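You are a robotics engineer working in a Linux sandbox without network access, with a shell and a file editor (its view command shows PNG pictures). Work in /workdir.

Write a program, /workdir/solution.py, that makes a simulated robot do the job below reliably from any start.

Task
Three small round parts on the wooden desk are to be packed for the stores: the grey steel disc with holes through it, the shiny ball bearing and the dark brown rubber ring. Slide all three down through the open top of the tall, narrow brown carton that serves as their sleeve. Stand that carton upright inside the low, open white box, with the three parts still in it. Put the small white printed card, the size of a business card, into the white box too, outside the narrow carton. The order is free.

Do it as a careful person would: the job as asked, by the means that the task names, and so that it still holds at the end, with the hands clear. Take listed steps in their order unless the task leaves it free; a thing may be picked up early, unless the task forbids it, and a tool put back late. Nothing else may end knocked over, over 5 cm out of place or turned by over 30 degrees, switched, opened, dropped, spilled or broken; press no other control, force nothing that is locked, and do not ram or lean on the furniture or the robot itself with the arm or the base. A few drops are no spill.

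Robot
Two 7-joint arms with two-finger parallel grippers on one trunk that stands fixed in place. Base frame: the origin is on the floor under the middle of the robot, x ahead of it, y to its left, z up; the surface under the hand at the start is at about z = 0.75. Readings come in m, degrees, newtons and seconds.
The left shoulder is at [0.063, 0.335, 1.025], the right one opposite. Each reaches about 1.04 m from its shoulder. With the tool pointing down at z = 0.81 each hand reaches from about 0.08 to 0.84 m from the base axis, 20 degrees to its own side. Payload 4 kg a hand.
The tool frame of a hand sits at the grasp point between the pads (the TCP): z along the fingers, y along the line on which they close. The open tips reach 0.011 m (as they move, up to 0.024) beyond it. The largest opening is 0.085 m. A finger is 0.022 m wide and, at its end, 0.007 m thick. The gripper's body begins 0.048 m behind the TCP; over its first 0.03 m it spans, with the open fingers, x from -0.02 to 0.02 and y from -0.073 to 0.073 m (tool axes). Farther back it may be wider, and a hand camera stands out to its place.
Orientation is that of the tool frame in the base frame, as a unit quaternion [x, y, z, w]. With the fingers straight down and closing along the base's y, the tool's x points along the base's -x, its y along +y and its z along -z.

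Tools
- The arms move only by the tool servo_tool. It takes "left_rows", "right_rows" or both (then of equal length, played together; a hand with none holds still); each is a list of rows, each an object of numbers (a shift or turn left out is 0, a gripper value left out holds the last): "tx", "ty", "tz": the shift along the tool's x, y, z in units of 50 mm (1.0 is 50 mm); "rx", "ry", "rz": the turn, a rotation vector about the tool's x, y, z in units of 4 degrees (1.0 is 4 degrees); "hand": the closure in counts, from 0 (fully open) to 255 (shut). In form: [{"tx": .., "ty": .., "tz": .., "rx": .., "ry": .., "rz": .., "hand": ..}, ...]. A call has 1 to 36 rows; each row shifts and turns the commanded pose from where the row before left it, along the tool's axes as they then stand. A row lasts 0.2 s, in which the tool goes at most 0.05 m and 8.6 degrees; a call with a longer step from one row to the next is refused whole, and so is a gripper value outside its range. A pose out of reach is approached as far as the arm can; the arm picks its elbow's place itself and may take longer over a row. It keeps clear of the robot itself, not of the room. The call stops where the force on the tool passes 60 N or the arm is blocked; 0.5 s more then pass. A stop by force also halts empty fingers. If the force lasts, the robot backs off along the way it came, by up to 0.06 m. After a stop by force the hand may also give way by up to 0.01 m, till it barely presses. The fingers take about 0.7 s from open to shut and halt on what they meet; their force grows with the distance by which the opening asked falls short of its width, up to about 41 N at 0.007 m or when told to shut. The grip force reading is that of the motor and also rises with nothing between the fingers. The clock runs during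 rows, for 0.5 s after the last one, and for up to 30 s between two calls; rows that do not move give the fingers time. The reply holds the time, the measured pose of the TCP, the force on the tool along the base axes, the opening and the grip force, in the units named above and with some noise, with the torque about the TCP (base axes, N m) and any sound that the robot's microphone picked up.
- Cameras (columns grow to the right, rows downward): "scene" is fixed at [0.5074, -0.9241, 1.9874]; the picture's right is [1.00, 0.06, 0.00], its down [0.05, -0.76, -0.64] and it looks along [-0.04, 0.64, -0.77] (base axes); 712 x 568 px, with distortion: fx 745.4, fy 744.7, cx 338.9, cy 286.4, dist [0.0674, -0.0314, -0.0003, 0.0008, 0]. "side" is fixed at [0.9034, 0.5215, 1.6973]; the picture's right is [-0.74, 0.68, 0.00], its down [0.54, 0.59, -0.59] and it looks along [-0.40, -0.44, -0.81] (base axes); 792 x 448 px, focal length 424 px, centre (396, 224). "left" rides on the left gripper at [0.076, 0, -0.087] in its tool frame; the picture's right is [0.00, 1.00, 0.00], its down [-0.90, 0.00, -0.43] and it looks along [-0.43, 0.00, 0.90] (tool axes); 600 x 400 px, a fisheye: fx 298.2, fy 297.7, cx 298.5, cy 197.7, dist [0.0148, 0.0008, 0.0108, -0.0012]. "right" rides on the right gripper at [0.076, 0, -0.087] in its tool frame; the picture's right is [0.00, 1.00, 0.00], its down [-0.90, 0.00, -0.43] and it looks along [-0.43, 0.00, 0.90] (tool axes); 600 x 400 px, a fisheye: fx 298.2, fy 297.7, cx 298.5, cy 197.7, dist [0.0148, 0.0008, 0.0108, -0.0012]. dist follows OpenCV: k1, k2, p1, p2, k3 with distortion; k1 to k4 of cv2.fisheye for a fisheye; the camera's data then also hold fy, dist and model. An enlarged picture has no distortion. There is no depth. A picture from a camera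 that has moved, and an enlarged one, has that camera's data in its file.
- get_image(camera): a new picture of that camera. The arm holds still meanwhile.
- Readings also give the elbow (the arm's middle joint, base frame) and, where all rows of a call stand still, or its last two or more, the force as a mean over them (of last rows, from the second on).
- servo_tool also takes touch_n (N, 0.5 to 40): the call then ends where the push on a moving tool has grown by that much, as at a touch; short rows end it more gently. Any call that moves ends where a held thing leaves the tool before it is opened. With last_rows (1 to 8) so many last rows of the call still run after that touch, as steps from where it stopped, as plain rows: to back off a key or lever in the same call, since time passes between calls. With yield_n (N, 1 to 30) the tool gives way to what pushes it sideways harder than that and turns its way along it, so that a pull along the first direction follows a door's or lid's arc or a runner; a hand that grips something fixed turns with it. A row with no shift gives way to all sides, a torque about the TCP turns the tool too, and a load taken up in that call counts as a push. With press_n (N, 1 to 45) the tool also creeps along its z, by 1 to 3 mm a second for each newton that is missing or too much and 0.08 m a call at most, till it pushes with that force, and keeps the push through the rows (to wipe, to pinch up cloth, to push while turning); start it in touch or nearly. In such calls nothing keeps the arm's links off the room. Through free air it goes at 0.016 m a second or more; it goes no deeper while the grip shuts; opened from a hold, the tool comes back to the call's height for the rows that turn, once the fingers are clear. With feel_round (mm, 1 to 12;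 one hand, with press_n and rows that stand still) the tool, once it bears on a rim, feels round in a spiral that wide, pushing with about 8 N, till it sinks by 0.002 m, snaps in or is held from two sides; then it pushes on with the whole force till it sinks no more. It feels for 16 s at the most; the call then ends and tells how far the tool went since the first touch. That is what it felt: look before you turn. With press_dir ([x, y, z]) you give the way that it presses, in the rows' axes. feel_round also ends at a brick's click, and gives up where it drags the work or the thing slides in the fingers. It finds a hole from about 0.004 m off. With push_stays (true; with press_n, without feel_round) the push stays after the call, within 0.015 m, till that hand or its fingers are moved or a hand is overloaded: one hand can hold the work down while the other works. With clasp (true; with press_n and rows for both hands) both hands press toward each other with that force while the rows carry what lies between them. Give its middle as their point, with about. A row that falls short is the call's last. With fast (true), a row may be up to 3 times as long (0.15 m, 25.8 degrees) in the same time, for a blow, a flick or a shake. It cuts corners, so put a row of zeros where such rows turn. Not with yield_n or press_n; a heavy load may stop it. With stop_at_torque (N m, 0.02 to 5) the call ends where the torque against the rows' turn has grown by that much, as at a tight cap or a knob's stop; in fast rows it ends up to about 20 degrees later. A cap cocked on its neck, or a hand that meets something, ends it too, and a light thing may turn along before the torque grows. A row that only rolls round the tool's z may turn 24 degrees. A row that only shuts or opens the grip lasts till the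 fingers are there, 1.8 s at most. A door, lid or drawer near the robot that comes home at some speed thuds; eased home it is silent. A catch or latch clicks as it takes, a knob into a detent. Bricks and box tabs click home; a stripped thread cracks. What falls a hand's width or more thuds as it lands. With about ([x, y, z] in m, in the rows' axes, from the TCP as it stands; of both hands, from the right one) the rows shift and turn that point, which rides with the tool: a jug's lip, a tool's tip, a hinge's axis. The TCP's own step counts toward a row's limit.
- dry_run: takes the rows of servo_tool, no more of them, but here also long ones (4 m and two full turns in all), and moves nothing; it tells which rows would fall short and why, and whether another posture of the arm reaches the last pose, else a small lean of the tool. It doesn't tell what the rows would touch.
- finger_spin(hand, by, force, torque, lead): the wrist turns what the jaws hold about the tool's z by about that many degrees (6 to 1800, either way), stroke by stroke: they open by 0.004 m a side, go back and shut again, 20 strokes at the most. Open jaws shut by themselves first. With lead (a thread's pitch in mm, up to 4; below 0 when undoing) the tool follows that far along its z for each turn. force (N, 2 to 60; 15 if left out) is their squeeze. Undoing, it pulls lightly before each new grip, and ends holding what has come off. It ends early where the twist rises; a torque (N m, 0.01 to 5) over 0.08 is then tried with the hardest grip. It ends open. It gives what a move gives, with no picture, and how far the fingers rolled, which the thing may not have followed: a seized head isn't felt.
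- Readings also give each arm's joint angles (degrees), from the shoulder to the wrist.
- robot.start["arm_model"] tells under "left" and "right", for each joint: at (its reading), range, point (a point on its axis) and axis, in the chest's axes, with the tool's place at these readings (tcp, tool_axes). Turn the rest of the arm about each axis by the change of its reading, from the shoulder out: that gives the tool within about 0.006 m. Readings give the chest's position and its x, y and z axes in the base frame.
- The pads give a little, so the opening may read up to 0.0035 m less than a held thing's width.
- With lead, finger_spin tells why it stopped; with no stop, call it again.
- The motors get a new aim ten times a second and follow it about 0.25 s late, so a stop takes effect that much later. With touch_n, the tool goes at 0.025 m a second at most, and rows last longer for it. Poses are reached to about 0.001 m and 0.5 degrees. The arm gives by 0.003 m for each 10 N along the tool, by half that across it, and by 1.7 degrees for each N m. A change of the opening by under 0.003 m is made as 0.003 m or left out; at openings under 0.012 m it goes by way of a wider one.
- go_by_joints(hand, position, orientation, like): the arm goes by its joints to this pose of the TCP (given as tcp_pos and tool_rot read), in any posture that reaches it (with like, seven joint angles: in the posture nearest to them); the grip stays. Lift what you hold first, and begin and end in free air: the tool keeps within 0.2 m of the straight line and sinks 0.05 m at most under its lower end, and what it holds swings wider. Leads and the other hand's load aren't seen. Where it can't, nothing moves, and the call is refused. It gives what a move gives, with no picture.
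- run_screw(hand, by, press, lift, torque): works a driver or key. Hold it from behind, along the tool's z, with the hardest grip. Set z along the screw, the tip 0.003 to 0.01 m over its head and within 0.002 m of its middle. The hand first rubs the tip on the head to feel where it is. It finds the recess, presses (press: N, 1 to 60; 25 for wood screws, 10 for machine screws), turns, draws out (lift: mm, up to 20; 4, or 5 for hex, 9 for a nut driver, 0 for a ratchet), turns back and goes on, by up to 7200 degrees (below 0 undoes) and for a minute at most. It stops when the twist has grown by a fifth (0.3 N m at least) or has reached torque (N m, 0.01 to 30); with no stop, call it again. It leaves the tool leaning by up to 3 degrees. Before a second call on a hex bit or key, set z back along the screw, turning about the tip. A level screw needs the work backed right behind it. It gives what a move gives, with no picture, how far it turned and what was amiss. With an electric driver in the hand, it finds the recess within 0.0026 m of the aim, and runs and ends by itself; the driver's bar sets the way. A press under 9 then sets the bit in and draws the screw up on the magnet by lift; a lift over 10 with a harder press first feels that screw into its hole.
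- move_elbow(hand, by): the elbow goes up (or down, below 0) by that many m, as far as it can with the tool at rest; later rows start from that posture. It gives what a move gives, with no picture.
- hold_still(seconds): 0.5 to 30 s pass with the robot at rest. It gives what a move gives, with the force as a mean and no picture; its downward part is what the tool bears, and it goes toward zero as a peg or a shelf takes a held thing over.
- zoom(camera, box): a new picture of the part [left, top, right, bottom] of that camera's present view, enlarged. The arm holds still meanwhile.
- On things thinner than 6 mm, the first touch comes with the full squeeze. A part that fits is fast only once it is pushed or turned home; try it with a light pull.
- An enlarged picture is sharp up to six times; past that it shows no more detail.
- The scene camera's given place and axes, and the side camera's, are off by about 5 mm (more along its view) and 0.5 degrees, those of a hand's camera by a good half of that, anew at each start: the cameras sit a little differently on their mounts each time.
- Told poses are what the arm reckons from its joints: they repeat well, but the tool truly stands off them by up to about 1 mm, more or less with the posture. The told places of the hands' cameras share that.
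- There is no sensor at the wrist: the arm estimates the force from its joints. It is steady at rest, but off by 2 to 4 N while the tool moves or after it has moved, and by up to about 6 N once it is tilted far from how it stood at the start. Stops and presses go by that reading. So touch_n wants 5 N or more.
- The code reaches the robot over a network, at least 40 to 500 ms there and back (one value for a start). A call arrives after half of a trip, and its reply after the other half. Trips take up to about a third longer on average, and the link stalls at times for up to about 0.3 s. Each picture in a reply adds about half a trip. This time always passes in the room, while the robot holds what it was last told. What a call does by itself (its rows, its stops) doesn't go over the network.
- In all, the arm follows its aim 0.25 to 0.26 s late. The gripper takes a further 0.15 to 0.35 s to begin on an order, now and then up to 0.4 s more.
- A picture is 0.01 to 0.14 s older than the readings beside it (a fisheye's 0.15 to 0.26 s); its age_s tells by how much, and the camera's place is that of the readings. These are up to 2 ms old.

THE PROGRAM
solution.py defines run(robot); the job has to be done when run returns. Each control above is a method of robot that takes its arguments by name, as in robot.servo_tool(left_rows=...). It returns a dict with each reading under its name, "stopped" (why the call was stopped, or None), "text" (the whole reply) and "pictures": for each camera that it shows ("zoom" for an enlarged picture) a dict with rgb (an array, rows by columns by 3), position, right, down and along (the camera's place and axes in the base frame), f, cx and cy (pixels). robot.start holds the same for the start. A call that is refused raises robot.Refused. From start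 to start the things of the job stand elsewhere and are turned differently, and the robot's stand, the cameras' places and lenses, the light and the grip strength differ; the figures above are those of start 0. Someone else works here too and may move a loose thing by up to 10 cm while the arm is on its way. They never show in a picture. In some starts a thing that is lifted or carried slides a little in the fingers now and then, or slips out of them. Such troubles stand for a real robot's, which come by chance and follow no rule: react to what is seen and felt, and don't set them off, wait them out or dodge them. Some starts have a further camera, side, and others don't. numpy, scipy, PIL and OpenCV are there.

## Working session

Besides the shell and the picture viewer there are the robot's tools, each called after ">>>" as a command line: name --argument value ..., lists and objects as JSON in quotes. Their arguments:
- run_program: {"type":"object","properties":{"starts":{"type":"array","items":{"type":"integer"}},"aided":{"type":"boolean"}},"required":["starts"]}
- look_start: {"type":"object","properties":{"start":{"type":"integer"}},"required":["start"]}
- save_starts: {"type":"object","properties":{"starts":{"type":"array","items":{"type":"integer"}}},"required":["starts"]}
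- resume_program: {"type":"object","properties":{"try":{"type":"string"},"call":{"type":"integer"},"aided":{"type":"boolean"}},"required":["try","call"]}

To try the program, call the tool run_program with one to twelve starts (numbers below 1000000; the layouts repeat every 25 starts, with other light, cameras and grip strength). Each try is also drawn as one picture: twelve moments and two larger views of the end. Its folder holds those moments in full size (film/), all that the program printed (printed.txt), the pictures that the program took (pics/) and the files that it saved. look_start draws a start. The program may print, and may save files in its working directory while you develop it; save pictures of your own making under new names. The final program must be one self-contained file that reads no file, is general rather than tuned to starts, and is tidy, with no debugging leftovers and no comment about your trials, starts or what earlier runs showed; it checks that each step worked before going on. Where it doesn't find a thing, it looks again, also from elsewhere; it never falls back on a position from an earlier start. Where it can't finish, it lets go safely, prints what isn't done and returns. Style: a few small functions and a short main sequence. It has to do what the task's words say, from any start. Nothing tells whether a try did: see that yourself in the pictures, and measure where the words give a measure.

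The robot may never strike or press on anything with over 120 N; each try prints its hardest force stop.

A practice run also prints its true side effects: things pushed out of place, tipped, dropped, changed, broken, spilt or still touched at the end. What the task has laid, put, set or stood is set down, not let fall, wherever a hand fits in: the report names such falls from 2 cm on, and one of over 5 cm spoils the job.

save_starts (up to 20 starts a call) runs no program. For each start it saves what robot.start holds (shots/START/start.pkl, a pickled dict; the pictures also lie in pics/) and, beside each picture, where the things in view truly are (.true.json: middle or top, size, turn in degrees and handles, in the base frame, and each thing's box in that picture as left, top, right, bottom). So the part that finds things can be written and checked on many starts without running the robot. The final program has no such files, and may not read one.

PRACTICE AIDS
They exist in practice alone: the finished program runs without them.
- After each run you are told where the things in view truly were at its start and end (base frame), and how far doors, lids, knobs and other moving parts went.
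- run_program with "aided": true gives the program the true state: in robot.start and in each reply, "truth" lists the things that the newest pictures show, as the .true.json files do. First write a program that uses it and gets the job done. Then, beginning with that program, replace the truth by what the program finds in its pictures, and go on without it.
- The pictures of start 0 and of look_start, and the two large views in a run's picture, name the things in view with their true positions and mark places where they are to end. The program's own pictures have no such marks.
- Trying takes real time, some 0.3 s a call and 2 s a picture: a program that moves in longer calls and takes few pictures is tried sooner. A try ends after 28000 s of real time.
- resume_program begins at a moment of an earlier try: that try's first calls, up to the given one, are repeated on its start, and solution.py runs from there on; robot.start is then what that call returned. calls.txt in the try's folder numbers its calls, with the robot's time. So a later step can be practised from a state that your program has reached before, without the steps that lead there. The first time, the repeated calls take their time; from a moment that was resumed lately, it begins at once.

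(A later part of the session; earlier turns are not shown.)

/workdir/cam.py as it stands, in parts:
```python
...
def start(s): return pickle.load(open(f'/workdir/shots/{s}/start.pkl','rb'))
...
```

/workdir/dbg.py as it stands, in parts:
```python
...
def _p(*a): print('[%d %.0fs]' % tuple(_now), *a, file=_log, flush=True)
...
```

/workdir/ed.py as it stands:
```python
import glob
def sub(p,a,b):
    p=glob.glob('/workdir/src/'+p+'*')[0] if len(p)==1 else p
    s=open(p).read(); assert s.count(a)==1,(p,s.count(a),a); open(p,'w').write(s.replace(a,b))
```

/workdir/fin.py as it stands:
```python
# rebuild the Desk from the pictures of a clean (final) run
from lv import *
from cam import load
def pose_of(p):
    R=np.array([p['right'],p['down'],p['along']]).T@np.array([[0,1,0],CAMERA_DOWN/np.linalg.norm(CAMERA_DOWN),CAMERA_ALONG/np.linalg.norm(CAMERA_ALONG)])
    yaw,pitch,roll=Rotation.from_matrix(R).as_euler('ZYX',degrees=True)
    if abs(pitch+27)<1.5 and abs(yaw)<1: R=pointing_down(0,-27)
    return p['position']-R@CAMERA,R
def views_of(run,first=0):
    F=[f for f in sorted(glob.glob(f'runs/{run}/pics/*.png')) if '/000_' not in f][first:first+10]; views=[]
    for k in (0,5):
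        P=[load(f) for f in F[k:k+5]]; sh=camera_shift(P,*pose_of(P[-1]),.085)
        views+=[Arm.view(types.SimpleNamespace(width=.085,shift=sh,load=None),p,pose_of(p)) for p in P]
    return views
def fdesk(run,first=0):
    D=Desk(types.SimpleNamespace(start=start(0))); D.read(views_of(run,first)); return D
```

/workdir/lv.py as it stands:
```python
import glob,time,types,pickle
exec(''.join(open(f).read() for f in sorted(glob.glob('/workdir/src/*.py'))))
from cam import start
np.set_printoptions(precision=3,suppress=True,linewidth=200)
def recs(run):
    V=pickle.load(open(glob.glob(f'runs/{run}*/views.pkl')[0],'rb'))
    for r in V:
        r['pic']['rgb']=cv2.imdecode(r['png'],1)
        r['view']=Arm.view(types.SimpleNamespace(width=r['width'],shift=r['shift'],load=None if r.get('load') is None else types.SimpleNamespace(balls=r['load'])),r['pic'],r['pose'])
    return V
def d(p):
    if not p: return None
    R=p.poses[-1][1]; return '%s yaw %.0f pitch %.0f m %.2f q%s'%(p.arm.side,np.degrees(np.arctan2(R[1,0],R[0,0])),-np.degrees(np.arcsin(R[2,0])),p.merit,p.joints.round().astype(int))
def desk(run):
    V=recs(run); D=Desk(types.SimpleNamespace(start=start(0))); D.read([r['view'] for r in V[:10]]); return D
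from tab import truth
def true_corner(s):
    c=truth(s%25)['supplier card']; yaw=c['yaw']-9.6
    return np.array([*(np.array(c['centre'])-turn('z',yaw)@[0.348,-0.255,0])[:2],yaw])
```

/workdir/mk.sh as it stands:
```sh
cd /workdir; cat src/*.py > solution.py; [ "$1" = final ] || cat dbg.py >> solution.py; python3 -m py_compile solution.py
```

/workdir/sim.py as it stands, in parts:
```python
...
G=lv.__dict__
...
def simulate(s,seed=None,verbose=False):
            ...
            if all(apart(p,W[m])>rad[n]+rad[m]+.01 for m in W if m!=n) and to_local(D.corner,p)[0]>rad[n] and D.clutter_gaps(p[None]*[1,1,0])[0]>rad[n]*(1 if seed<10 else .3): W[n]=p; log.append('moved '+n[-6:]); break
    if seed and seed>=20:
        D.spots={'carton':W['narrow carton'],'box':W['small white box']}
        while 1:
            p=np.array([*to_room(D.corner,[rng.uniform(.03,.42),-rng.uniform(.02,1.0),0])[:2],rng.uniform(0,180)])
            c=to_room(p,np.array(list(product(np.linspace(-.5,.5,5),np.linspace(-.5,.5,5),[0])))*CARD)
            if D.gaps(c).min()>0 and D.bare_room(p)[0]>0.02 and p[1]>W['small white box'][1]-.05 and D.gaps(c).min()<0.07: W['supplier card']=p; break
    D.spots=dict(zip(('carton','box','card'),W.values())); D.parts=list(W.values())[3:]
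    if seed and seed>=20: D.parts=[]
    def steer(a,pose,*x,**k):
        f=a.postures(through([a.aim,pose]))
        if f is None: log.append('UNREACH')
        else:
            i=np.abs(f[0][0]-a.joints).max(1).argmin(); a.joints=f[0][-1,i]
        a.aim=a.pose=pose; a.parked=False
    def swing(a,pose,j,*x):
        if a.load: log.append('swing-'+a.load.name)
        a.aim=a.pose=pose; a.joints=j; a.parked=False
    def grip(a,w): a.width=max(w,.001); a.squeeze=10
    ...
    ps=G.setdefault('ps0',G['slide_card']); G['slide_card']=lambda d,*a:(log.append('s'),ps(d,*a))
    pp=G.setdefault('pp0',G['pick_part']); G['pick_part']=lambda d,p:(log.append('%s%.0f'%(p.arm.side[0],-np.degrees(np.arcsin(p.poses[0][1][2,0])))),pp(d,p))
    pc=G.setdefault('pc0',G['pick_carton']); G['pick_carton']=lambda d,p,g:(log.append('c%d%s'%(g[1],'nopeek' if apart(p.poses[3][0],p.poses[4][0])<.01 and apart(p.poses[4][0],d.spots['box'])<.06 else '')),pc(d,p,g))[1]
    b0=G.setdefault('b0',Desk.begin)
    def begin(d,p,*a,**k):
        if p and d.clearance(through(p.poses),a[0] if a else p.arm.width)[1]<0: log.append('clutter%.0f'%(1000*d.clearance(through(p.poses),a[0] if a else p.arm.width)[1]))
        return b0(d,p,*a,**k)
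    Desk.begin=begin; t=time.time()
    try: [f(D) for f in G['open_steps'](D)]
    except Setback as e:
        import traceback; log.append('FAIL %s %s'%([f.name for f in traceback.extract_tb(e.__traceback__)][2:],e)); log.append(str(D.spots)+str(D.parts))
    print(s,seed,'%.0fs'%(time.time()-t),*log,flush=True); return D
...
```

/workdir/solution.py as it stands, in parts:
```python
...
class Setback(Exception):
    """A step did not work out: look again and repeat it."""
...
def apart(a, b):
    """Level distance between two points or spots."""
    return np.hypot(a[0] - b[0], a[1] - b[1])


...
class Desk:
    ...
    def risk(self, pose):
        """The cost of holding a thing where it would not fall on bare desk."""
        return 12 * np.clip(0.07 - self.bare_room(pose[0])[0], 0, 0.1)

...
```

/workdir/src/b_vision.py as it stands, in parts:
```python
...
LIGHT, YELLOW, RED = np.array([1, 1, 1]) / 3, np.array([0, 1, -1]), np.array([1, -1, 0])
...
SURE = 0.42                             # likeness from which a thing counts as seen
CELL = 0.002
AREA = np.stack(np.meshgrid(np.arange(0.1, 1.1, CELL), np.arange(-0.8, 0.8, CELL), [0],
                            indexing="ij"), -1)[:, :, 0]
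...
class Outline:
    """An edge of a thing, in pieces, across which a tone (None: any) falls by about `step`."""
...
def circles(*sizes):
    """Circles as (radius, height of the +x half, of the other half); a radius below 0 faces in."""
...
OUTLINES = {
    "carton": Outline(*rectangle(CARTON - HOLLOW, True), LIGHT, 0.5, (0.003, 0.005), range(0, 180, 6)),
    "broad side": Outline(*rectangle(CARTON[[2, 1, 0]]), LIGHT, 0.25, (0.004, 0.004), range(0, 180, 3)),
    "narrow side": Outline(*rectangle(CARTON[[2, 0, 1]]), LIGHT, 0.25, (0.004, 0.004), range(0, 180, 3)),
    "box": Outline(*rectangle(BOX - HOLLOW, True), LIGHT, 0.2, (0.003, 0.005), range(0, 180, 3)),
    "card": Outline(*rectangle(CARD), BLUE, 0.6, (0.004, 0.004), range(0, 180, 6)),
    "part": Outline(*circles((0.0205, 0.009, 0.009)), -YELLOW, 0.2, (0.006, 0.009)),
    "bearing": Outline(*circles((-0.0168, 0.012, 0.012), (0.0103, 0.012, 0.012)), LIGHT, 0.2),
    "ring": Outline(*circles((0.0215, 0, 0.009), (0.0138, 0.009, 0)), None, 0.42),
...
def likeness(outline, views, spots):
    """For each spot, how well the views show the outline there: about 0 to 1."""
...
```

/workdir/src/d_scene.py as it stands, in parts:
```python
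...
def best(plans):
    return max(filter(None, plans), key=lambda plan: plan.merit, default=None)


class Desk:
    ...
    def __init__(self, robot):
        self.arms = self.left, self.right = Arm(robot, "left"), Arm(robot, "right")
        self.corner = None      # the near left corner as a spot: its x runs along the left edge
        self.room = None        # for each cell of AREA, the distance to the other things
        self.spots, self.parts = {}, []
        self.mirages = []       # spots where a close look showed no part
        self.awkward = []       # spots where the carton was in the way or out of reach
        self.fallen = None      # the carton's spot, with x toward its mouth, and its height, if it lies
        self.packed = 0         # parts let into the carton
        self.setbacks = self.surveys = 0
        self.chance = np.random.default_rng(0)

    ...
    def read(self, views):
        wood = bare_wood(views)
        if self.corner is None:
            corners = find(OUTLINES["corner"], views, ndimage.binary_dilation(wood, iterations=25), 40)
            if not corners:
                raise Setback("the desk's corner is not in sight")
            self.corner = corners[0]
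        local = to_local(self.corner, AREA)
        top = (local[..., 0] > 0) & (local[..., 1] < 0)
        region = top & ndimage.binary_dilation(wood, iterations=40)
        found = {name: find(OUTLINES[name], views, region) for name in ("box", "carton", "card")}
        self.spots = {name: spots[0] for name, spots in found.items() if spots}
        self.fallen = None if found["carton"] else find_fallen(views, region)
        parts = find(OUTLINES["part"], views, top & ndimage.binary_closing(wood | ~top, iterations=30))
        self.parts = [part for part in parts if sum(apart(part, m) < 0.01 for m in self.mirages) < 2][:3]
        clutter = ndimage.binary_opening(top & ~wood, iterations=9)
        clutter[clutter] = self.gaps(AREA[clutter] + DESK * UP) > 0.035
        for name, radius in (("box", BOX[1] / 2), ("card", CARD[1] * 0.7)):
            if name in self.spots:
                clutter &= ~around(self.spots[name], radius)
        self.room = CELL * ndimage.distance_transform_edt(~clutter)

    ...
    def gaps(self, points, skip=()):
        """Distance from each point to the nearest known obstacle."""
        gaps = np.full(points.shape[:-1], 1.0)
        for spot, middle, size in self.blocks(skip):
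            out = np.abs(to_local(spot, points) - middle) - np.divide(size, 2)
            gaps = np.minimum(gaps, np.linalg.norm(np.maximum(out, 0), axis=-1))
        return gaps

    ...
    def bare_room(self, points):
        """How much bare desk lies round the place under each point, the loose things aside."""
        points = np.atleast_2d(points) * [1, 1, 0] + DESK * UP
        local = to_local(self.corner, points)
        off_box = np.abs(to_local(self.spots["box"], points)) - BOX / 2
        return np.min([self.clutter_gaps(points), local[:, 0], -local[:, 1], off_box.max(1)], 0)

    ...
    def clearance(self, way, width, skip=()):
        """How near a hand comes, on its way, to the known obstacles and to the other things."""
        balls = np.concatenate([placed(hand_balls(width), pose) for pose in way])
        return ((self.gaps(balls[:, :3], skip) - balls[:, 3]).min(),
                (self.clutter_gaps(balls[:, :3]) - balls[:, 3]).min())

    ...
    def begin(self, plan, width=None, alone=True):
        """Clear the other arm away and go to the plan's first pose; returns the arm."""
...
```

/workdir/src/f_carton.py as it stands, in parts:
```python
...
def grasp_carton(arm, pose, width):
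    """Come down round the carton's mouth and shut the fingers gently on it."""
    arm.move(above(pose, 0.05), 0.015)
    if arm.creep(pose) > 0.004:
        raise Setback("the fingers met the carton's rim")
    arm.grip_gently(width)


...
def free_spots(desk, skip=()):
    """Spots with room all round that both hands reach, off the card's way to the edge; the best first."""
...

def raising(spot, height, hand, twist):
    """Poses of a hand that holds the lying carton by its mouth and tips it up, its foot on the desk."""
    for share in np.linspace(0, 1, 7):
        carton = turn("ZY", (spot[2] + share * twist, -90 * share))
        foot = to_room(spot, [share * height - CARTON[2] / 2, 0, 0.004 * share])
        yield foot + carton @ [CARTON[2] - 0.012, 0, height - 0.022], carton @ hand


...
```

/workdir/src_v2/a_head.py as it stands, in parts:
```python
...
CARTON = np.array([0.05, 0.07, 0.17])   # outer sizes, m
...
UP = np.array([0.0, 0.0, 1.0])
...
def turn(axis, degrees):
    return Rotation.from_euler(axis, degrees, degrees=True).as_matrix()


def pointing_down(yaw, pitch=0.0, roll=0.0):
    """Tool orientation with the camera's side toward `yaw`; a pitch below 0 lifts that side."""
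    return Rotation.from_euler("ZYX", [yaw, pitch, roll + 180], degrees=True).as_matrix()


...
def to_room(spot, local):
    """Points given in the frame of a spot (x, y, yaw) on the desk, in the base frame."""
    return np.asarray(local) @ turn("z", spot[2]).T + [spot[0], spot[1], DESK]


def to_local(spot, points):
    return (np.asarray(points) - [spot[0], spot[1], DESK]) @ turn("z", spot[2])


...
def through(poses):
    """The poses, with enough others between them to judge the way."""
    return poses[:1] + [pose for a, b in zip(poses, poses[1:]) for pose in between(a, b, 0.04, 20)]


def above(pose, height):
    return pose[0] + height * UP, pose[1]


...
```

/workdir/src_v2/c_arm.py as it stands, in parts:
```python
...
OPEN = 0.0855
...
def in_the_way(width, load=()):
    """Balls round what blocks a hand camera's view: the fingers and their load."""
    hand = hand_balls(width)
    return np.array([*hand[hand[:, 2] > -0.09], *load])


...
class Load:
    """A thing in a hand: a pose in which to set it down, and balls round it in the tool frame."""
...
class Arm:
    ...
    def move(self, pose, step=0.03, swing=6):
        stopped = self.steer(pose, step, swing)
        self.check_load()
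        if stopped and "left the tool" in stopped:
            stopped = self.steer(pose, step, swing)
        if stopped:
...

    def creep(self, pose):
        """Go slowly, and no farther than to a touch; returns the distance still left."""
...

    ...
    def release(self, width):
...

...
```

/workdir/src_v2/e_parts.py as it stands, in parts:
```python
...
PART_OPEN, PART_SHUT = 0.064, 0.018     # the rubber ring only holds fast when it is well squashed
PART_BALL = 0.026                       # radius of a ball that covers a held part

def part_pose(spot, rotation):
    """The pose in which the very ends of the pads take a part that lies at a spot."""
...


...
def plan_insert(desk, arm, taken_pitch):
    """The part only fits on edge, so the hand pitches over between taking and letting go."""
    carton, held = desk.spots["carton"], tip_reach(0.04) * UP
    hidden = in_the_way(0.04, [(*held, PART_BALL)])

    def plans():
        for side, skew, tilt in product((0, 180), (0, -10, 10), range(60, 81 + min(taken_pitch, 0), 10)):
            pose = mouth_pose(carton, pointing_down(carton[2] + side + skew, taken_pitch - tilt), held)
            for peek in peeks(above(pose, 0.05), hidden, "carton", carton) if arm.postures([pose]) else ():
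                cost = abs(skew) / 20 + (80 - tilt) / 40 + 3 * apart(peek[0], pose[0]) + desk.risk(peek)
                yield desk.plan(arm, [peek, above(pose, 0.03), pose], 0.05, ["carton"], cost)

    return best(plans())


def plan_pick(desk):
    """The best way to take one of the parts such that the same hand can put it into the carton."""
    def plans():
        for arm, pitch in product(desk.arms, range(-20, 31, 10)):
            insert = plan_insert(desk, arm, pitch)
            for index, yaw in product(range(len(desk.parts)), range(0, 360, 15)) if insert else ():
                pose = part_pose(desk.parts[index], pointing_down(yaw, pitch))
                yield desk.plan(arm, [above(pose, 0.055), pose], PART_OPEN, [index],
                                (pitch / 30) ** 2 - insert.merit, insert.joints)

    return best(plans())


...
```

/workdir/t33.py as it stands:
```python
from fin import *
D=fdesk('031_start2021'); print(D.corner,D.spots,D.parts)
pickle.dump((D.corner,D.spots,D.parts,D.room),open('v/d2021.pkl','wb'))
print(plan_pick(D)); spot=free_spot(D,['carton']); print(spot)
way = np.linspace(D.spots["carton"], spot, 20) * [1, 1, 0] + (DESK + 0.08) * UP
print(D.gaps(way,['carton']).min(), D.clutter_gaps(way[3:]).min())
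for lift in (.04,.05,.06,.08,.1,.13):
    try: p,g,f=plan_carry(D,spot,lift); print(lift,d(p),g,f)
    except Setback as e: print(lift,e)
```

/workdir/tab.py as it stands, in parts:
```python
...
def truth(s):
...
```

```bash
cd /workdir && python3 - <<'E'
from ed import sub
sub('b','''    "bearing": Outline(''','''    "wide hole": Outline(*circles((0.012, 0.009, 0.009)), RED + YELLOW, 0.2, (0.005, 0.006)),
    "bearing": Outline(''')
sub('d','''        self.mirages = [] ''','''        self.rings = []         # those of the parts that show the desk through a wide hole
        self.mirages = [] ''')
sub('d','''        clutter = ndimage.binary_opening(top''','''        self.rings = [part for part in parts if likeness(OUTLINES["wide hole"], views, part[None])[0] > SURE]
        clutter = ndimage.binary_opening(top''')
sub('e','''PART_BALL = 0.026 ''','''ON_EDGE = 72                            # at this tilt a part lands right under its middle, without a kick
PART_BALL = 0.026 ''')
sub('e','''    hidden = in_the_way(0.04, [(*held, PART_BALL)])
''','''    hidden = in_the_way(0.04, [(*held, PART_BALL)])
    tilts = [tilt for tilt in (ON_EDGE, 62) if taken_pitch - tilt > -85]
''')
sub('e','(0, -10, 10), range(60, 81 + min(taken_pitch, 0), 10)):','(0, -10, 10), tilts):')
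sub('e','(80 - tilt) / 40','(ON_EDGE - tilt) / 7')
sub('e','''    """The best way to take one of the parts such that the same hand can put it into the carton."""
    def plans():''','''    """The best way to take one of the parts such that the same hand can put it into the carton.

    The ring is left for last: steel that bounces off it can knock the carton over.
    """
    late = [any(part is ring for ring in desk.rings) for part in desk.parts]

    def plans():''')
sub('e','(pitch / 30) ** 2 - insert.merit','(pitch / 30) ** 2 + 3 * late[index] - insert.merit')
s=open('src/f_carton.py').read()
s=s[:s.index('def raising(')]+'''def plan_raise(desk):
    """A plan to take the lying carton by its mouth and tip it up, drawing its foot over the desk."""
    spot, height = desk.fallen
    toward = (free_spots(desk)[0] - spot) * [1, 1, 0]
    hands = [(0, pitch) for pitch in range(0, 46, 15)] + [(180, -pitch) for pitch in range(15, 61, 15)]

    def plans():
        for hand, pull, twist in product(hands, (0, 0.5, 1), range(-150, 151, 30)):
            poses, feet = [], []
            for share in np.linspace(0, 1, 7):
                place = spot + share * (pull * toward + twist * UP)
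                carton = turn("ZY", (place[2], -90 * share))
                hinge = to_room(place, [share * height - CARTON[2] / 2, 0, 0.004 * share])
                feet.append(hinge + carton @ [0.02, 0, height / 2])
                poses.append((hinge + carton @ [CARTON[2] - 0.012, 0, height - 0.022],
                              carton @ pointing_down(*hand)))
            if desk.gaps(np.array(feet[2:])).min() > 0.04 and desk.bare_room(feet[-1])[0] > 0.04:
                for arm in desk.arms:
                    yield desk.plan(arm, [above(poses[0], 0.1), *poses], cost=pull + abs(twist) / 90)

    return best(plans())


def raise_carton(desk):
    """Stand the carton up again where it has fallen over."""
    plan = plan_raise(desk)
    arm, upright = desk.begin(plan, OPEN), above(plan.poses[-1], -0.006)
    grasp_carton(arm, plan.poses[1], CARTON[:2].sum() - desk.fallen[1])
    arm.load = Load("carton", plan.poses[1])
    for pose in plan.poses[2:]:
        arm.move(pose, 0.01, 4)
    arm.creep(upright)
    arm.release(OPEN)
    arm.move(above(upright, 0.1), 0.015)


'''
open('src/f_carton.py','w').write(s)
sub('d','''        self.room = CELL''','''        if self.fallen:
            clutter &= np.any(np.abs(to_local(self.fallen[0], AREA))[..., :2] > (0.12, 0.07), -1)
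        self.room = CELL''')
E
cat > t35.py <<'E'
from fin import *
from multiprocessing import Pool
D=fdesk('031_start2016',16); t=time.time(); print(d(plan_raise(D)),time.time()-t)
D.parts=[]; D.spots['box']=np.array([.55,-.3,0])
def row(a):
    x,y,h=a; o=''
    for yaw in range(0,360,30):
        D.fallen=np.array([x,y,yaw]),h; p=plan_raise(D); o+='%5.1f'%p.merit if p else '    -'
    return '%.2f %5.2f %s'%(x,y,o)
with Pool(4) as P: print('\n'.join(P.map(row,list(product((.48,.55,.65,.72,.78),(-.05,.15),(.05,))))))
E
nproc; OMP_NUM_THREADS=1 python3 t35.py
```

```text
2
left yaw -105 pitch 60 m 3.67 q[ -5  43   0  37 -30 109 102] 0.40337395668029785
0.48 -0.05   1.8  2.4  3.4  0.2 -0.6    -    -    -  3.8  3.4  3.0  2.6
0.48  0.15   1.7    -  3.5  4.0  1.0    -    -    - -0.7  0.4  2.8  2.6
0.55 -0.05   2.2  3.0  3.6  3.8  3.6  2.1  2.8  3.4  3.6  3.8  3.4  3.0
0.55  0.15   2.4  1.1  3.3  4.1  3.1  2.6  1.8  2.2  3.8  4.0  3.4  3.1
0.65 -0.05     -    -    -  3.8  3.6  3.5  3.1  3.6  1.8  3.3  3.6    -
0.65  0.15   1.6  3.2  3.7  3.7  3.6  2.8  3.0  3.7  3.6  3.8  3.5  3.1
0.72 -0.05     -    -    -    -    -    -    -    -    -    -    -    -
0.72  0.15     -    -  0.5  3.6  3.5  2.6  2.6  3.6  3.6  3.8    -    -
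0.78 -0.05     -    -    -    -    -    -    -    -    -    -    -    -
0.78  0.15     -    -    -    -    -    -    -    -    -    -    -    -
```

```bash
cd /workdir && python3 - <<'E'
from ed import sub
sub('sim.py',"    if seed and seed>=20: D.parts=[]\n","    if seed and seed>=20: D.parts=[]\n    D.rings=D.parts[2:]\n")
sub('sim.py',"    try: [f(D) for f in G['open_steps'](D)]\n","    try:\n        for _ in range(4): [f(D) for f in G['open_steps'](D)]\n        if G['open_steps'](D): log.append('FAIL open')\n")
E
(OMP_NUM_THREADS=1 python3 sim.py n 1 > v/s1.txt 2>&1 &  OMP_NUM_THREADS=1 python3 sim.py 2 3 > v/s2.txt 2>&1; wait); head -25 v/s1.txt | cut -c1-150; grep -h "FAIL\|clutter\|Error" v/s1.txt v/s2.txt | cut -c1-400; cat inj.py | head -30
```

```text
0 None 4s r10 r30 r10 s s s c-45nopeek
1 None 5s l10 r10 shift1 c-30 l20 swing-part s s s c-30
2 None 6s l10 r20 r10 s s s c0
3 None 5s l10 swing-part l10 swing-part shift1 c30 l20 swing-part s s s c-15
4 None 5s l10 l10 l10 s s s c-15
5 None 5s r10 r30 swing-part r10 s s s c-15
6 None 4s l10 swing-part l30 swing-part l-0 s s s c15
7 None 5s l10 l-10 r-0 s s s swing-card c-15
8 None 6s l10 l30 l10 s s s c0
9 None 5s l10 swing-part l10 swing-part shift1 c-30 r10 swing-part s s s c-15
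10 None 4s r30 l30 swing-part r30 clutter-5 s s s c-15
11 None 7s l10 l10 l10 s s s c0
12 None 4s r20 r20 r20 s s s c-30
13 None 4s r20 r20 r20 swing-part s s s c-15
14 None 5s l10 r10 l10 s s s c-30
15 None 5s r10 l10 r-10 s s s c-15
16 None 5s l10 r10 r10 s s s c-15
17 None 4s r10 swing-part l10 l20 swing-part s s s c-30
18 None 3s l-0 l-0 l30 swing-part s s s swing-card c-15
19 None 3s r10 swing-part r-10 r20 swing-part s s s swing-card c-30nopeek
20 None 5s l20 l30 swing-part l20 s s s c0
21 None 5s shift3 c-45 UNREACH l10 l20 r10 s s s c-30nopeek
22 None 5s r10 swing-part l-0 swing-part shift1 c-15 r30 s s s c-30
23 None 4s r20 l10 r30 swing-part s s s c-30
24 None 4s l20 swing-part r10 l20 s s s c-15
10 None 4s r30 l30 swing-part r30 clutter-5 s s s c-15
3 1 4s moved ng die l10 swing-part l10 swing-part l30 clutter-18 s s s c-30
10 1 3s moved l seal r30 r30 swing-part r30 clutter-5 s s s c-15
10 2 4s moved te box r30 l30 swing-part r30 clutter-5 s s s c-15

_upd0 = Desk.update; _seen = set()
def _upd(s, name, view, **k):
    for a in s.arms:
        if a.load and a.load.name not in _seen:
            _seen.add(a.load.name); raise Setback('INJ ' + a.load.name)
    return _upd0(s, name, view, **k)
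Desk.update = _upd
_tc0 = take_card
def take_card(desk, arm, *a):
    if arm.side == 'right' and 'ho' not in _seen: _seen.add('ho'); raise Setback('INJ handover')
    return _tc0(desk, arm, *a)
```

```bash
cd /workdir && python3 - <<'E'
from ed import sub
sub('e','''                cost = abs(skew) / 20 + (ON_EDGE - tilt) / 7 + 3 * apart(peek[0], pose[0]) + desk.risk(peek)
''','''                kick = (ON_EDGE - tilt) / (5 + 12 * desk.packed)
                cost = kick + abs(skew) / 20 + 3 * apart(peek[0], pose[0]) + desk.risk(peek)
''')
E
(OMP_NUM_THREADS=1 python3 sim.py n 1 > v/s1.txt 2>&1 &  OMP_NUM_THREADS=1 python3 sim.py 4 5 > v/s2.txt 2>&1; wait); grep -h "FAIL\|clutter\|Error" v/s1.txt v/s2.txt | cut -c1-400; head -25 v/s1.txt | grep -o "swing-part\|shift" | sort | uniq -c
cat > inj2.py <<'E'


_ins0 = insert_part
def insert_part(desk, arm):
    _ins0(desk, arm)
    rng = np.random.default_rng(int(abs(arm.robot.start['left_tcp_pos'][0]) * 1e4))
    if desk.packed != rng.integers(1, 4) or getattr(desk, 'knocked', 0): return
    desk.knocked = 1; c = desk.spots['carton']
    for k in rng.permutation(4):
        u = turn('z', c[2] + 90 * k) @ [1, 0, 0]; top = to_room(c, 0.165 * UP)
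        pts = np.array([to_room(c, 0.02 * UP) + u * s for s in (0.05, 0.1, 0.15, 0.2)])
        if desk.gaps(pts, ['carton']).min() < 0.04 or desk.bare_room(pts).min() < 0.04 or pts[2, 0] > 0.74: continue
        plan = best(desk.plan(a, [(top - 0.07 * u, pointing_down(y, p)), (top + 0.045 * u, pointing_down(y, p))], 0.016, ['carton'], abs(p) / 50)
                    for a in desk.arms for y in range(-90, 91, 30) for p in (0, -20, -40))
        if plan:
            desk.begin(plan, 0.016).move(plan.poses[1], 0.02); _p('KNOCK', u)
            raise Setback('INJ knocked')
E
bash mk.sh; cat inj2.py >> solution.py; sed -i 's/print(plan_pick(D)); spot=free_spot.*/print(plan_pick(D)); print([(s[:2],d((plan_carry(D,s) or [0])[0])) for s in free_spots(D,["carton"])[:6]]); exit()/' t33.py; python3 t33.py
```

```text
10 None 4s r30 l20 swing-part r30 clutter-5 s s s c-15
3 1 4s moved ng die l10 swing-part l10 swing-part l30 clutter-18 s s s c-30
10 1 4s moved l seal r30 r30 swing-part r30 clutter-5 s s s c-15
10 4 4s moved r card r30 l20 swing-part r30 clutter-5 s s s c-15
10 5 4s moved te box r30 l20 swing-part r30 clutter-5 s s s c-15
      5 shift
     23 swing-part
[0.372 0.47  1.85 ] {'box': array([ 0.552, -0.196, 91.013]), 'carton': array([0.473, 0.158, 1.35 ]), 'card': array([ 0.724,  0.234, 12.45 ])} [array([0.591, 0.064, 0.   ]), array([0.696, 0.093, 0.   ]), array([ 0.714, -0.24 ,  0.   ])]
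None
[(array([ 0.76, -0.04]), 'right yaw 90 pitch -45 m 3.63 q[ 33  27   0  75 -44  60  75]'), (array([ 0.76, -0.06]), 'right yaw 90 pitch -45 m 3.65 q[ 33  27   0  75 -44  60  75]'), (array([ 0.74, -0.04]), 'right yaw 90 pitch -30 m 3.99 q[ 39  32   0  58 -24  73  56]'), (array([ 0.76, -0.08]), 'right yaw 90 pitch -45 m 3.63 q[ 33  27   0  75 -44  60  75]'), (array([ 0.74, -0.06]), 'right yaw 90 pitch -30 m 4.06 q[ 39  32   0  58 -24  73  56]'), (array([ 0.76, -0.1 ]), 'right yaw 90 pitch -45 m 3.60 q[ 33  27   0  75 -44  60  75]')]
```

```bash
cd /workdir && sed -i 's/(ON_EDGE, 62)/(ON_EDGE, 80, 60)/; s/kick = (ON_EDGE - tilt)/kick = abs(ON_EDGE - tilt)/' src/e_parts.py && (OMP_NUM_THREADS=1 python3 sim.py n 1 > v/s1.txt 2>&1 &  OMP_NUM_THREADS=1 python3 sim.py 6 7 > v/s2.txt 2>&1; wait); grep -h "FAIL\|clutter\|Error" v/s1.txt v/s2.txt | cut -c1-400; head -25 v/s1.txt | grep -o "swing-part\|shift" | sort | uniq -c; bash mk.sh; cat inj2.py >> solution.py
```

```text
10 None 4s r30 l30 swing-part r30 clutter-5 s s s c-15
3 1 5s moved ng die l10 swing-part l10 swing-part l30 clutter-18 s s s c-30
10 1 6s moved l seal r30 r30 swing-part r30 clutter-5 s s s c-15
10 6 4s moved r card r30 l30 swing-part r30 clutter-5 s s s c-15
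10 7 5s moved carton l30 r30 clutter-1 l30 s s s c-15
      5 shift
     23 swing-part
```

```bash
cd /workdir && cat > t38.py <<'E'
from lv import *
D=desk('030_start1010'); print(D.parts,D.rings); D.parts=D.rings[:]; D.packed=2
for arm,pitch in product(D.arms,range(-20,31,10)):
    ins=plan_insert(D,arm,pitch)
    if not ins: continue
    P=[]
    for yaw in range(0,360,15):
        pose=part_pose(D.parts[0],pointing_down(yaw,pitch)); P.append(D.plan(arm,[above(pose,.055),pose],PART_OPEN,[0],(pitch/30)**2-ins.merit,ins.joints))
    p=best(P); print(arm.side,pitch,d(ins),'|',d(p),p and D.clearance(through(p.poses),PART_OPEN,[0]))
E
python3 t38.py
```

```text
[array([ 0.454, -0.079,  0.   ]), array([ 0.485, -0.204,  0.   ]), array([0.764, 0.   , 0.   ])] [array([0.764, 0.   , 0.   ])]
left 0 left yaw -137 pitch -60 m 1.95 q[ -9  53 -48  49 -21 109 102] | None None
left 10 left yaw -137 pitch -62 m 2.35 q[-10  54 -48  49 -23 109 102] | None None
left 20 left yaw 33 pitch -40 m 2.90 q[ 68  46  12  37  32  98 -88] | left yaw 120 pitch 20 m 6.66 q[  20   41    0   37  -13   87 -141] (np.float64(0.05847391678783325), np.float64(0.04729931086925804))
left 30 left yaw 33 pitch -42 m 3.31 q[ 69  47  12  37  33  98 -89] | left yaw 120 pitch 30 m 6.49 q[  17   43    0   37  -20   78 -137] (np.float64(0.05879259426424981), np.float64(0.041999999999999996))
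right 10 right yaw 43 pitch -50 m 2.52 q[ 38  12  42 104 -63  45  82] | None None
right 20 right yaw 33 pitch -40 m 3.01 q[100  20 104 107 -53  52  58] | right yaw 165 pitch 20 m 6.51 q[ 31  41   0  37  14  88 135] (np.float64(0.029643275719497406), np.float64(0.0668528137423857))
right 30 right yaw 33 pitch -42 m 3.39 q[ 69  22  79  98 -60  54  64] | right yaw 165 pitch 30 m 6.42 q[ 35  43   0  37  23  80 131] (np.float64(0.03586835400362701), np.float64(0.0725096679918781))
```

>>> run_program --starts '[125,127,131,137,140,141,145,148]' --aided true

```text
start 125: the program ran to its end; ended at 826 s after 391 calls; force stops 0; side effects: none; picture: runs/032_start125/film.png
truly, at the start (base frame, m): threading die middle [0.407, 0.264, 0.757], turned -137.0 degrees; narrow carton middle [0.61, 0.223, 0.835], turned -179.0 degrees; ball bearing middle [0.589, -0.038, 0.756], turned -138.0 degrees; oil seal middle [0.465, 0.139, 0.754], turned -143.0 degrees; small white box top [0.611, -0.322, 0.754], turned -116.0 degrees; supplier card middle [0.695, 0.33, 0.75], turned 9.0 degrees; small white box middle [0.611, -0.322, 0.785], turned -116.0 degrees
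truly, at the end (base frame, m): threading die middle [0.585, -0.296, 0.777], turned 118.0 degrees; narrow carton middle [0.58, -0.307, 0.839], turned 155.0 degrees; ball bearing middle [0.584, -0.296, 0.764], turned -10.0 degrees; oil seal middle [0.582, -0.303, 0.798], turned -159.0 degrees; small white box top [0.611, -0.322, 0.754], turned -116.0 degrees; supplier card middle [0.638, -0.345, 0.754], turned -26.0 degrees; small white box middle [0.611, -0.322, 0.785], turned -116.0 degrees
truly, parts that move: desk chair seat turns from -170 (shut) to 170 (open) degrees: -0 at the start, -0 to -0 on the way, -0 at the end; far pedestal top drawer slides from 0 (shut) to 400 (open) mm: 20 at the start, 20 to 20 on the way, 20 at the end; far pedestal middle drawer slides from 0 (shut) to 400 (open) mm: 0 at the start, 0 to 0 on the way, 0 at the end
Looking again: INJ knocked
Done.

start 127: the program ran to its end; ended at 845 s after 430 calls; force stops 0; side effects: none; picture: runs/032_start127/film.png
truly, at the start (base frame, m): threading die middle [0.57, 0.042, 0.757], turned 99.0 degrees; narrow carton middle [0.494, 0.173, 0.835], turned 85.0 degrees; ball bearing middle [0.48, 0.091, 0.756], turned -72.0 degrees; oil seal middle [0.637, -0.227, 0.754], turned -62.0 degrees; small white box top [0.494, -0.193, 0.754], turned 32.0 degrees; supplier card middle [0.765, 0.22, 0.75], turned 4.0 degrees; small white box middle [0.494, -0.193, 0.785], turned 32.0 degrees
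truly, at the end (base frame, m): threading die middle [0.51, -0.207, 0.777], turned -153.0 degrees; narrow carton middle [0.512, -0.22, 0.839], turned 121.0 degrees; ball bearing middle [0.514, -0.227, 0.778], turned 16.0 degrees; oil seal middle [0.498, -0.214, 0.814], turned 34.0 degrees; small white box top [0.494, -0.193, 0.754], turned 32.0 degrees; supplier card middle [0.466, -0.168, 0.754], turned 122.0 degrees; small white box middle [0.494, -0.193, 0.785], turned 32.0 degrees
truly, parts that move: far pedestal top drawer slides from 0 (shut) to 400 (open) mm: 20 at the start, 20 to 20 on the way, 20 at the end; desk chair seat turns from -170 (shut) to 170 (open) degrees: -0 at the start, -0 to 1.7 on the way, 1.7 at the end
Looking again: INJ knocked
Looking again: the left hand did not arrive: stopped in row 4 (left hand): the arm was blocked (forearm on something outside); the commanded pose is now the measured one
Done.

start 131: the program ran to its end; ended at 556 s after 281 calls; force stops 0; side effects: none; picture: runs/032_start131/film.png
truly, at the start (base frame, m): threading die middle [0.674, -0.001, 0.757], turned 174.0 degrees; narrow carton middle [0.476, 0.035, 0.835], turned 61.0 degrees; ball bearing middle [0.784, -0.104, 0.756], turned 102.0 degrees; oil seal middle [0.553, -0.046, 0.754], turned 160.0 degrees; small white box top [0.565, -0.233, 0.754], turned 161.0 degrees; supplier card middle [0.78, 0.271, 0.75], turned 10.0 degrees; small white box middle [0.565, -0.233, 0.785], turned 161.0 degrees
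truly, at the end (base frame, m): threading die middle [0.548, -0.249, 0.777], turned 160.0 degrees; narrow carton middle [0.555, -0.264, 0.839], turned 70.0 degrees; ball bearing middle [0.562, -0.274, 0.777], turned -4.0 degrees; oil seal middle [0.544, -0.268, 0.815], turned 25.0 degrees; small white box top [0.565, -0.233, 0.754], turned 161.0 degrees; supplier card middle [0.574, -0.197, 0.754], turned 70.0 degrees; small white box middle [0.565, -0.233, 0.785], turned 161.0 degrees
truly, parts that move: far pedestal top drawer slides from 0 (shut) to 400 (open) mm: 20 at the start, 20 to 20 on the way, 20 at the end; desk chair seat turns from -170 (shut) to 170 (open) degrees: -0 at the start, -0 to -0 on the way, -0 at the end
Done.

start 137: the program ran to its end; ended at 703 s after 317 calls; force stops 0; side effects: none; picture: runs/032_start137/film.png
truly, at the start (base frame, m): threading die middle [0.417, 0.162, 0.757], turned 127.0 degrees; narrow carton middle [0.542, 0.225, 0.835], turned 177.0 degrees; ball bearing middle [0.555, -0.098, 0.756], turned 73.0 degrees; oil seal middle [0.677, -0.04, 0.754], turned -85.0 degrees; small white box top [0.521, -0.26, 0.754], turned -155.0 degrees; supplier card middle [0.707, 0.289, 0.75], turned 8.0 degrees; small white box middle [0.521, -0.26, 0.785], turned -155.0 degrees
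truly, at the end (base frame, m): threading die middle [0.506, -0.23, 0.799], turned 140.0 degrees; narrow carton middle [0.505, -0.227, 0.839], turned 116.0 degrees; ball bearing middle [0.495, -0.23, 0.764], turned -141.0 degrees; oil seal middle [0.496, -0.231, 0.785], turned 42.0 degrees; small white box top [0.521, -0.26, 0.754], turned -155.0 degrees; supplier card middle [0.53, -0.295, 0.754], turned -65.0 degrees; small white box middle [0.521, -0.26, 0.785], turned -155.0 degrees
truly, parts that move: desk chair seat turns from -170 (shut) to 170 (open) degrees: -0 at the start, -0 to -0 on the way, -0 at the end; far pedestal top drawer slides from 0 (shut) to 400 (open) mm: 20 at the start, 20 to 20 on the way, 20 at the end
Looking again: INJ knocked
Done.

start 140: the program ran to its end; ended at 1282 s after 712 calls; force stops 0; side effects: small carton tipped; thread die on the floor; picture: runs/032_start140/film.png
truly, at the start (base frame, m): threading die middle [0.511, 0.153, 0.757], turned 48.0 degrees; narrow carton middle [0.643, 0.068, 0.835], turned -125.0 degrees; ball bearing middle [0.53, 0.017, 0.756], turned 43.0 degrees; oil seal middle [0.674, -0.054, 0.754], turned 43.0 degrees; small white box top [0.535, -0.276, 0.754], turned -2.0 degrees; supplier card middle [0.774, 0.223, 0.75], turned 7.0 degrees; small white box middle [0.535, -0.276, 0.785], turned -2.0 degrees
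truly, at the end (base frame, m): threading die middle [0.395, -2.029, 0.019], turned -81.0 degrees; narrow carton middle [0.545, 0.135, 0.785], turned -125.0 degrees; ball bearing middle [0.53, 0.017, 0.756], turned 43.0 degrees; oil seal middle [0.674, -0.054, 0.754], turned 43.0 degrees; small white box top [0.535, -0.276, 0.754], turned -2.0 degrees; supplier card middle [0.774, 0.223, 0.75], turned 7.0 degrees; small white box middle [0.535, -0.276, 0.785], turned -2.0 degrees
truly, parts that move: far pedestal top drawer slides from 0 (shut) to 400 (open) mm: 20 at the start, 20 to 20 on the way, 20 at the end; far pedestal middle drawer slides from 0 (shut) to 400 (open) mm: 0 at the start, 0 to 0 on the way, 0 at the end
Looking again: INJ knocked
Looking again: no safe way was found for the next move
Looking again: no safe way was found for the next move
Looking again: no safe way was found for the next move
Looking again: no safe way was found for the next move
Looking again: no safe way was found for the next move
Looking again: no safe way was found for the next move
Looking again: no safe way was found for the next move
Looking again: no safe way was found for the next move
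Looking again: no safe way was found for the next move
Looking again: no safe way was found for the next move
Looking again: no safe way was found for the next move
Looking again: no safe way was found for the next move
Looking again: no safe way was found for the next move
Looking again: no safe way was found for the next move
Looking again: no safe way was found for the next move
Looking again: no safe way was found for the next move
Looking again: no safe way was found for the next move
Looking again: no safe way was found for the next move
Looking again: no safe way was found for the next move
Not done: not all three parts were put into the carton; the card is not to be seen in the white box; the carton does not stand in the white box

start 141: the program ran to its end; ended at 945 s after 498 calls; force stops 0; side effects: none; picture: runs/032_start141/film.png
truly, at the start (base frame, m): threading die middle [0.471, 0.126, 0.757], turned 40.0 degrees; narrow carton middle [0.633, 0.056, 0.835], turned 76.0 degrees; ball bearing middle [0.56, -0.04, 0.756], turned 164.0 degrees; oil seal middle [0.586, -0.262, 0.754], turned 43.0 degrees; small white box top [0.432, -0.129, 0.754], turned -176.0 degrees; supplier card middle [0.743, 0.236, 0.75], turned 6.0 degrees; small white box middle [0.432, -0.129, 0.785], turned -176.0 degrees
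truly, at the end (base frame, m): threading die middle [0.422, -0.164, 0.777], turned 3.0 degrees; narrow carton middle [0.434, -0.161, 0.839], turned 93.0 degrees; ball bearing middle [0.431, -0.176, 0.777], turned -177.0 degrees; oil seal middle [0.431, -0.178, 0.818], turned 3.0 degrees; small white box top [0.432, -0.129, 0.754], turned -176.0 degrees; supplier card middle [0.421, -0.091, 0.754], turned -87.0 degrees; small white box middle [0.432, -0.129, 0.785], turned -176.0 degrees
truly, parts that move: far pedestal top drawer slides from 0 (shut) to 400 (open) mm: 20 at the start, 20 to 20 on the way, 20 at the end; desk chair seat turns from -170 (shut) to 170 (open) degrees: -0 at the start, -0 to -0 on the way, -0 at the end
Looking again: INJ knocked
Looking again: the card is not in the right hand
Done.

start 145: the program ran to its end; ended at 1440 s after 712 calls; force stops 0; side effects: small carton tipped; picture: runs/032_start145/film.png
truly, at the start (base frame, m): threading die middle [0.463, 0.003, 0.757], turned 128.0 degrees; narrow carton middle [0.567, -0.072, 0.835], turned -163.0 degrees; ball bearing middle [0.702, -0.174, 0.756], turned 12.0 degrees; oil seal middle [0.58, 0.048, 0.754], turned -158.0 degrees; small white box top [0.573, -0.362, 0.754], turned -44.0 degrees; supplier card middle [0.672, 0.143, 0.75], turned 14.0 degrees; small white box middle [0.573, -0.362, 0.785], turned -44.0 degrees
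truly, at the end (base frame, m): threading die middle [0.623, -0.051, 0.761], turned 54.0 degrees; narrow carton middle [0.685, -0.044, 0.775], turned 165.0 degrees; ball bearing middle [0.702, -0.174, 0.756], turned 12.0 degrees; oil seal middle [0.58, 0.048, 0.754], turned -158.0 degrees; small white box top [0.573, -0.362, 0.754], turned -44.0 degrees; supplier card middle [0.672, 0.143, 0.75], turned 14.0 degrees; small white box middle [0.573, -0.362, 0.785], turned -44.0 degrees
truly, parts that move: far pedestal top drawer slides from 0 (shut) to 400 (open) mm: 20 at the start, 20 to 20 on the way, 20 at the end; desk chair seat turns from -170 (shut) to 170 (open) degrees: -0 at the start, -0 to -0 on the way, -0 at the end
Looking again: INJ knocked
Looking again: no safe way was found for the next move
Looking again: no safe way was found for the next move
Looking again: no safe way was found for the next move
Looking again: no safe way was found for the next move
Looking again: no safe way was found for the next move
Looking again: no safe way was found for the next move
Looking again: no safe way was found for the next move
Looking again: no safe way was found for the next move
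Looking again: no safe way was found for the next move
Looking again: no safe way was found for the next move
Looking again: no safe way was found for the next move
Looking again: no safe way was found for the next move
Looking again: no safe way was found for the next move
Looking again: no safe way was found for the next move
Looking again: no safe way was found for the next move
Looking again: no safe way was found for the next move
Looking again: no safe way was found for the next move
Looking again: no safe way was found for the next move
Looking again: no safe way was found for the next move
Not done: not all three parts were put into the carton; the card is not to be seen in the white box; the carton does not stand in the white box

start 148: the program ran to its end; ended at 794 s after 371 calls; force stops 0; side effects: thread die on the floor; picture: runs/032_start148/film.png
truly, at the start (base frame, m): threading die middle [0.488, 0.02, 0.757], turned -88.0 degrees; narrow carton middle [0.651, 0.156, 0.835], turned -167.0 degrees; ball bearing middle [0.488, 0.137, 0.756], turned 63.0 degrees; oil seal middle [0.766, 0.082, 0.754], turned 83.0 degrees; small white box top [0.512, -0.088, 0.754], turned 84.0 degrees; supplier card middle [0.74, 0.274, 0.75], turned 11.0 degrees; small white box middle [0.512, -0.088, 0.785], turned 84.0 degrees
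truly, at the end (base frame, m): threading die middle [-1.123, 0.084, 0.019], turned -73.0 degrees; narrow carton middle [0.48, -0.084, 0.839], turned 174.0 degrees; ball bearing middle [0.48, -0.073, 0.778], turned -92.0 degrees; oil seal middle [0.478, -0.099, 0.78], turned 141.0 degrees; small white box top [0.512, -0.088, 0.754], turned 84.0 degrees; supplier card middle [0.545, -0.098, 0.754], turned -6.0 degrees; small white box middle [0.512, -0.088, 0.785], turned 84.0 degrees
truly, parts that move: far pedestal top drawer slides from 0 (shut) to 400 (open) mm: 20 at the start, 20 to 20 on the way, 20 at the end; desk chair seat turns from -170 (shut) to 170 (open) degrees: -0 at the start, -0 to -0 on the way, -0 at the end
Looking again: INJ knocked
Done.
```

```bash
cd /workdir && for s in 125 127 137 140 141 145 148; do echo "== $s"; grep -A400 KNOCK runs/032_start$s/log.txt | awk '/> pick_part|> slide_card|> shift/{exit} {print}' | grep "narrow carton\|side\|raise_c\|SETB" | cut -c1-130 | awk 'NR<=4 || /tool/ || /carton \[/' | sed -n '1,5p;$p'; done; grep -B9 -A3 "forearm" runs/032_start127/log.txt | head -14 | cut -c1-170
```

```text
== 125
[90 187s] SETBACK INJ knocked
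[125 242s] FIND broad side 10 
[125 242s] FIND narrow side 10 [ 0.607  0.345 90.956] 0.51 
[125 242s] > raise_carton
[136 281s]       TRUTH narrow carton [0.608, 0.343, 0.806] yaw -179.0 tilt 75  in left tool [69.  -0.5 31.9]
[141 290s]       TRUTH narrow carton [0.609, 0.294, 0.837] yaw -179.0 tilt 1  in left tool [69.2 -0.8 31.5]
== 127
[64 132s] SETBACK INJ knocked
[99 182s] FIND broad side 10 [ 0.507  0.289 84.844] 0.65 
[99 182s] FIND narrow side 10 
[99 182s] > raise_carton
[110 219s]       TRUTH narrow carton [0.508, 0.293, 0.797] yaw 86.0 tilt 74  in left tool [-68.7   0.4   5.3]
[173 331s]       TRUTH narrow carton [0.504, 0.233, 0.836] yaw 85.0 tilt 1  in left tool [-58.6   0.7  40.8]
== 137
[65 151s] SETBACK INJ knocked
[66 153s]       TRUTH narrow carton [0.538, 0.22, 0.835] yaw -176.0 tilt 0 
[66 153s]       TRUTH narrow carton [0.538, 0.22, 0.835] yaw -176.0 tilt 0 
== 140
[65 131s] SETBACK INJ knocked
[100 183s] FIND broad side 10 
[100 183s] FIND narrow side 10 [  0.543   0.136 145.238] 0.56 
[100 183s] > raise_carton
[100 183s] > raise_carton
== 141
[113 223s] SETBACK INJ knocked
[148 270s] FIND broad side 10 [ 0.619 -0.02  78.169] 0.82 
[148 270s] FIND narrow side 10 
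[148 270s] > raise_carton
[159 307s]       TRUTH narrow carton [0.62, -0.017, 0.796] yaw 78.0 tilt 75  in left tool [-74.3  -0.4   4.2]
[166 317s]       TRUTH narrow carton [0.63, 0.03, 0.835] yaw 78.0 tilt 0  in left tool [-75.5  -0.4  10.9]
== 145
[65 151s] SETBACK INJ knocked
[100 210s] FIND broad side 10 [ 0.684 -0.044 12.338] 0.90 |[ 0.844 -0.133 92.925] 0.46 
[100 210s] FIND narrow side 10 
[100 210s] > raise_carton
[100 210s] > raise_carton
== 148
[89 190s] SETBACK INJ knocked
[90 192s]       TRUTH narrow carton [0.627, 0.275, 0.785] yaw -168.0 tilt 90 
[124 249s] FIND broad side 10 
[124 249s] FIND narrow side 10 [  0.625   0.277 102.562] 0.66 |[  0.508  -0.122 174.506] 0.47 
[135 287s]       TRUTH narrow carton [0.626, 0.275, 0.806] yaw -167.0 tilt 75  in left tool [25.9 -0.6 71.7]
[141 297s]       TRUTH narrow carton [0.636, 0.227, 0.835] yaw -167.0 tilt 0  in left tool [26.3  0.4 71.5]
[112 222s]       TRUTH threading die [0.514, 0.242, 0.777] yaw 102.0 tilt 134 
[112 222s]       TRUTH narrow carton [0.506, 0.276, 0.832] yaw 85.0 tilt 44  in left tool [-68.9  -0.1   5.7]
[113 224s]    . servo left 4 [0.5075, 0.2918, 0.9043] f [-1.9, 0.6, -1.2] w 0.069 8.3 q [ 73  73  76  92 -10  65 -92] 
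[113 224s]       TRUTH threading die [0.513, 0.244, 0.78] yaw 114.0 tilt 119 
[113 224s]       TRUTH narrow carton [0.505, 0.262, 0.842] yaw 85.0 tilt 29  in left tool [-68.9   0.2   5.4]
[114 225s]    . servo left 4 [0.5046, 0.2597, 0.9142] f [-1.4, 0.5, -1.3] w 0.069 8.2 q [ 76  84  78  84  -5  76 -99] 
[114 225s]       TRUTH threading die [0.514, 0.245, 0.781] yaw 134.0 tilt 103 
[114 225s]       TRUTH narrow carton [0.504, 0.247, 0.846] yaw 85.0 tilt 13  in left tool [-69.2   0.4   5.3]
[115 227s]    . servo left 4 [0.5023, 0.2286, 0.9215] f [-2.2, -1.6, -1.5] w 0.069 8.3 q [  77   90   78   77   -1   84 -102] 
[115 227s] STOPPED stopped in row 4 (left hand): the arm was blocked (forearm on something outside); the commanded pose is now the measured one
[115 227s]       TRUTH threading die [0.513, 0.237, 0.79] yaw 166.0 tilt 94 
[115 227s]       TRUTH narrow carton [0.503, 0.228, 0.852] yaw 85.0 tilt 4  in left tool [-69.3  -0.2   5.5]
[115 227s] SETBACK the left hand did not arrive: stopped in row 4 (left hand): the arm was blocked (forearm on something outside); the commanded pose is now the measured 
[115 227s] > set_down
```

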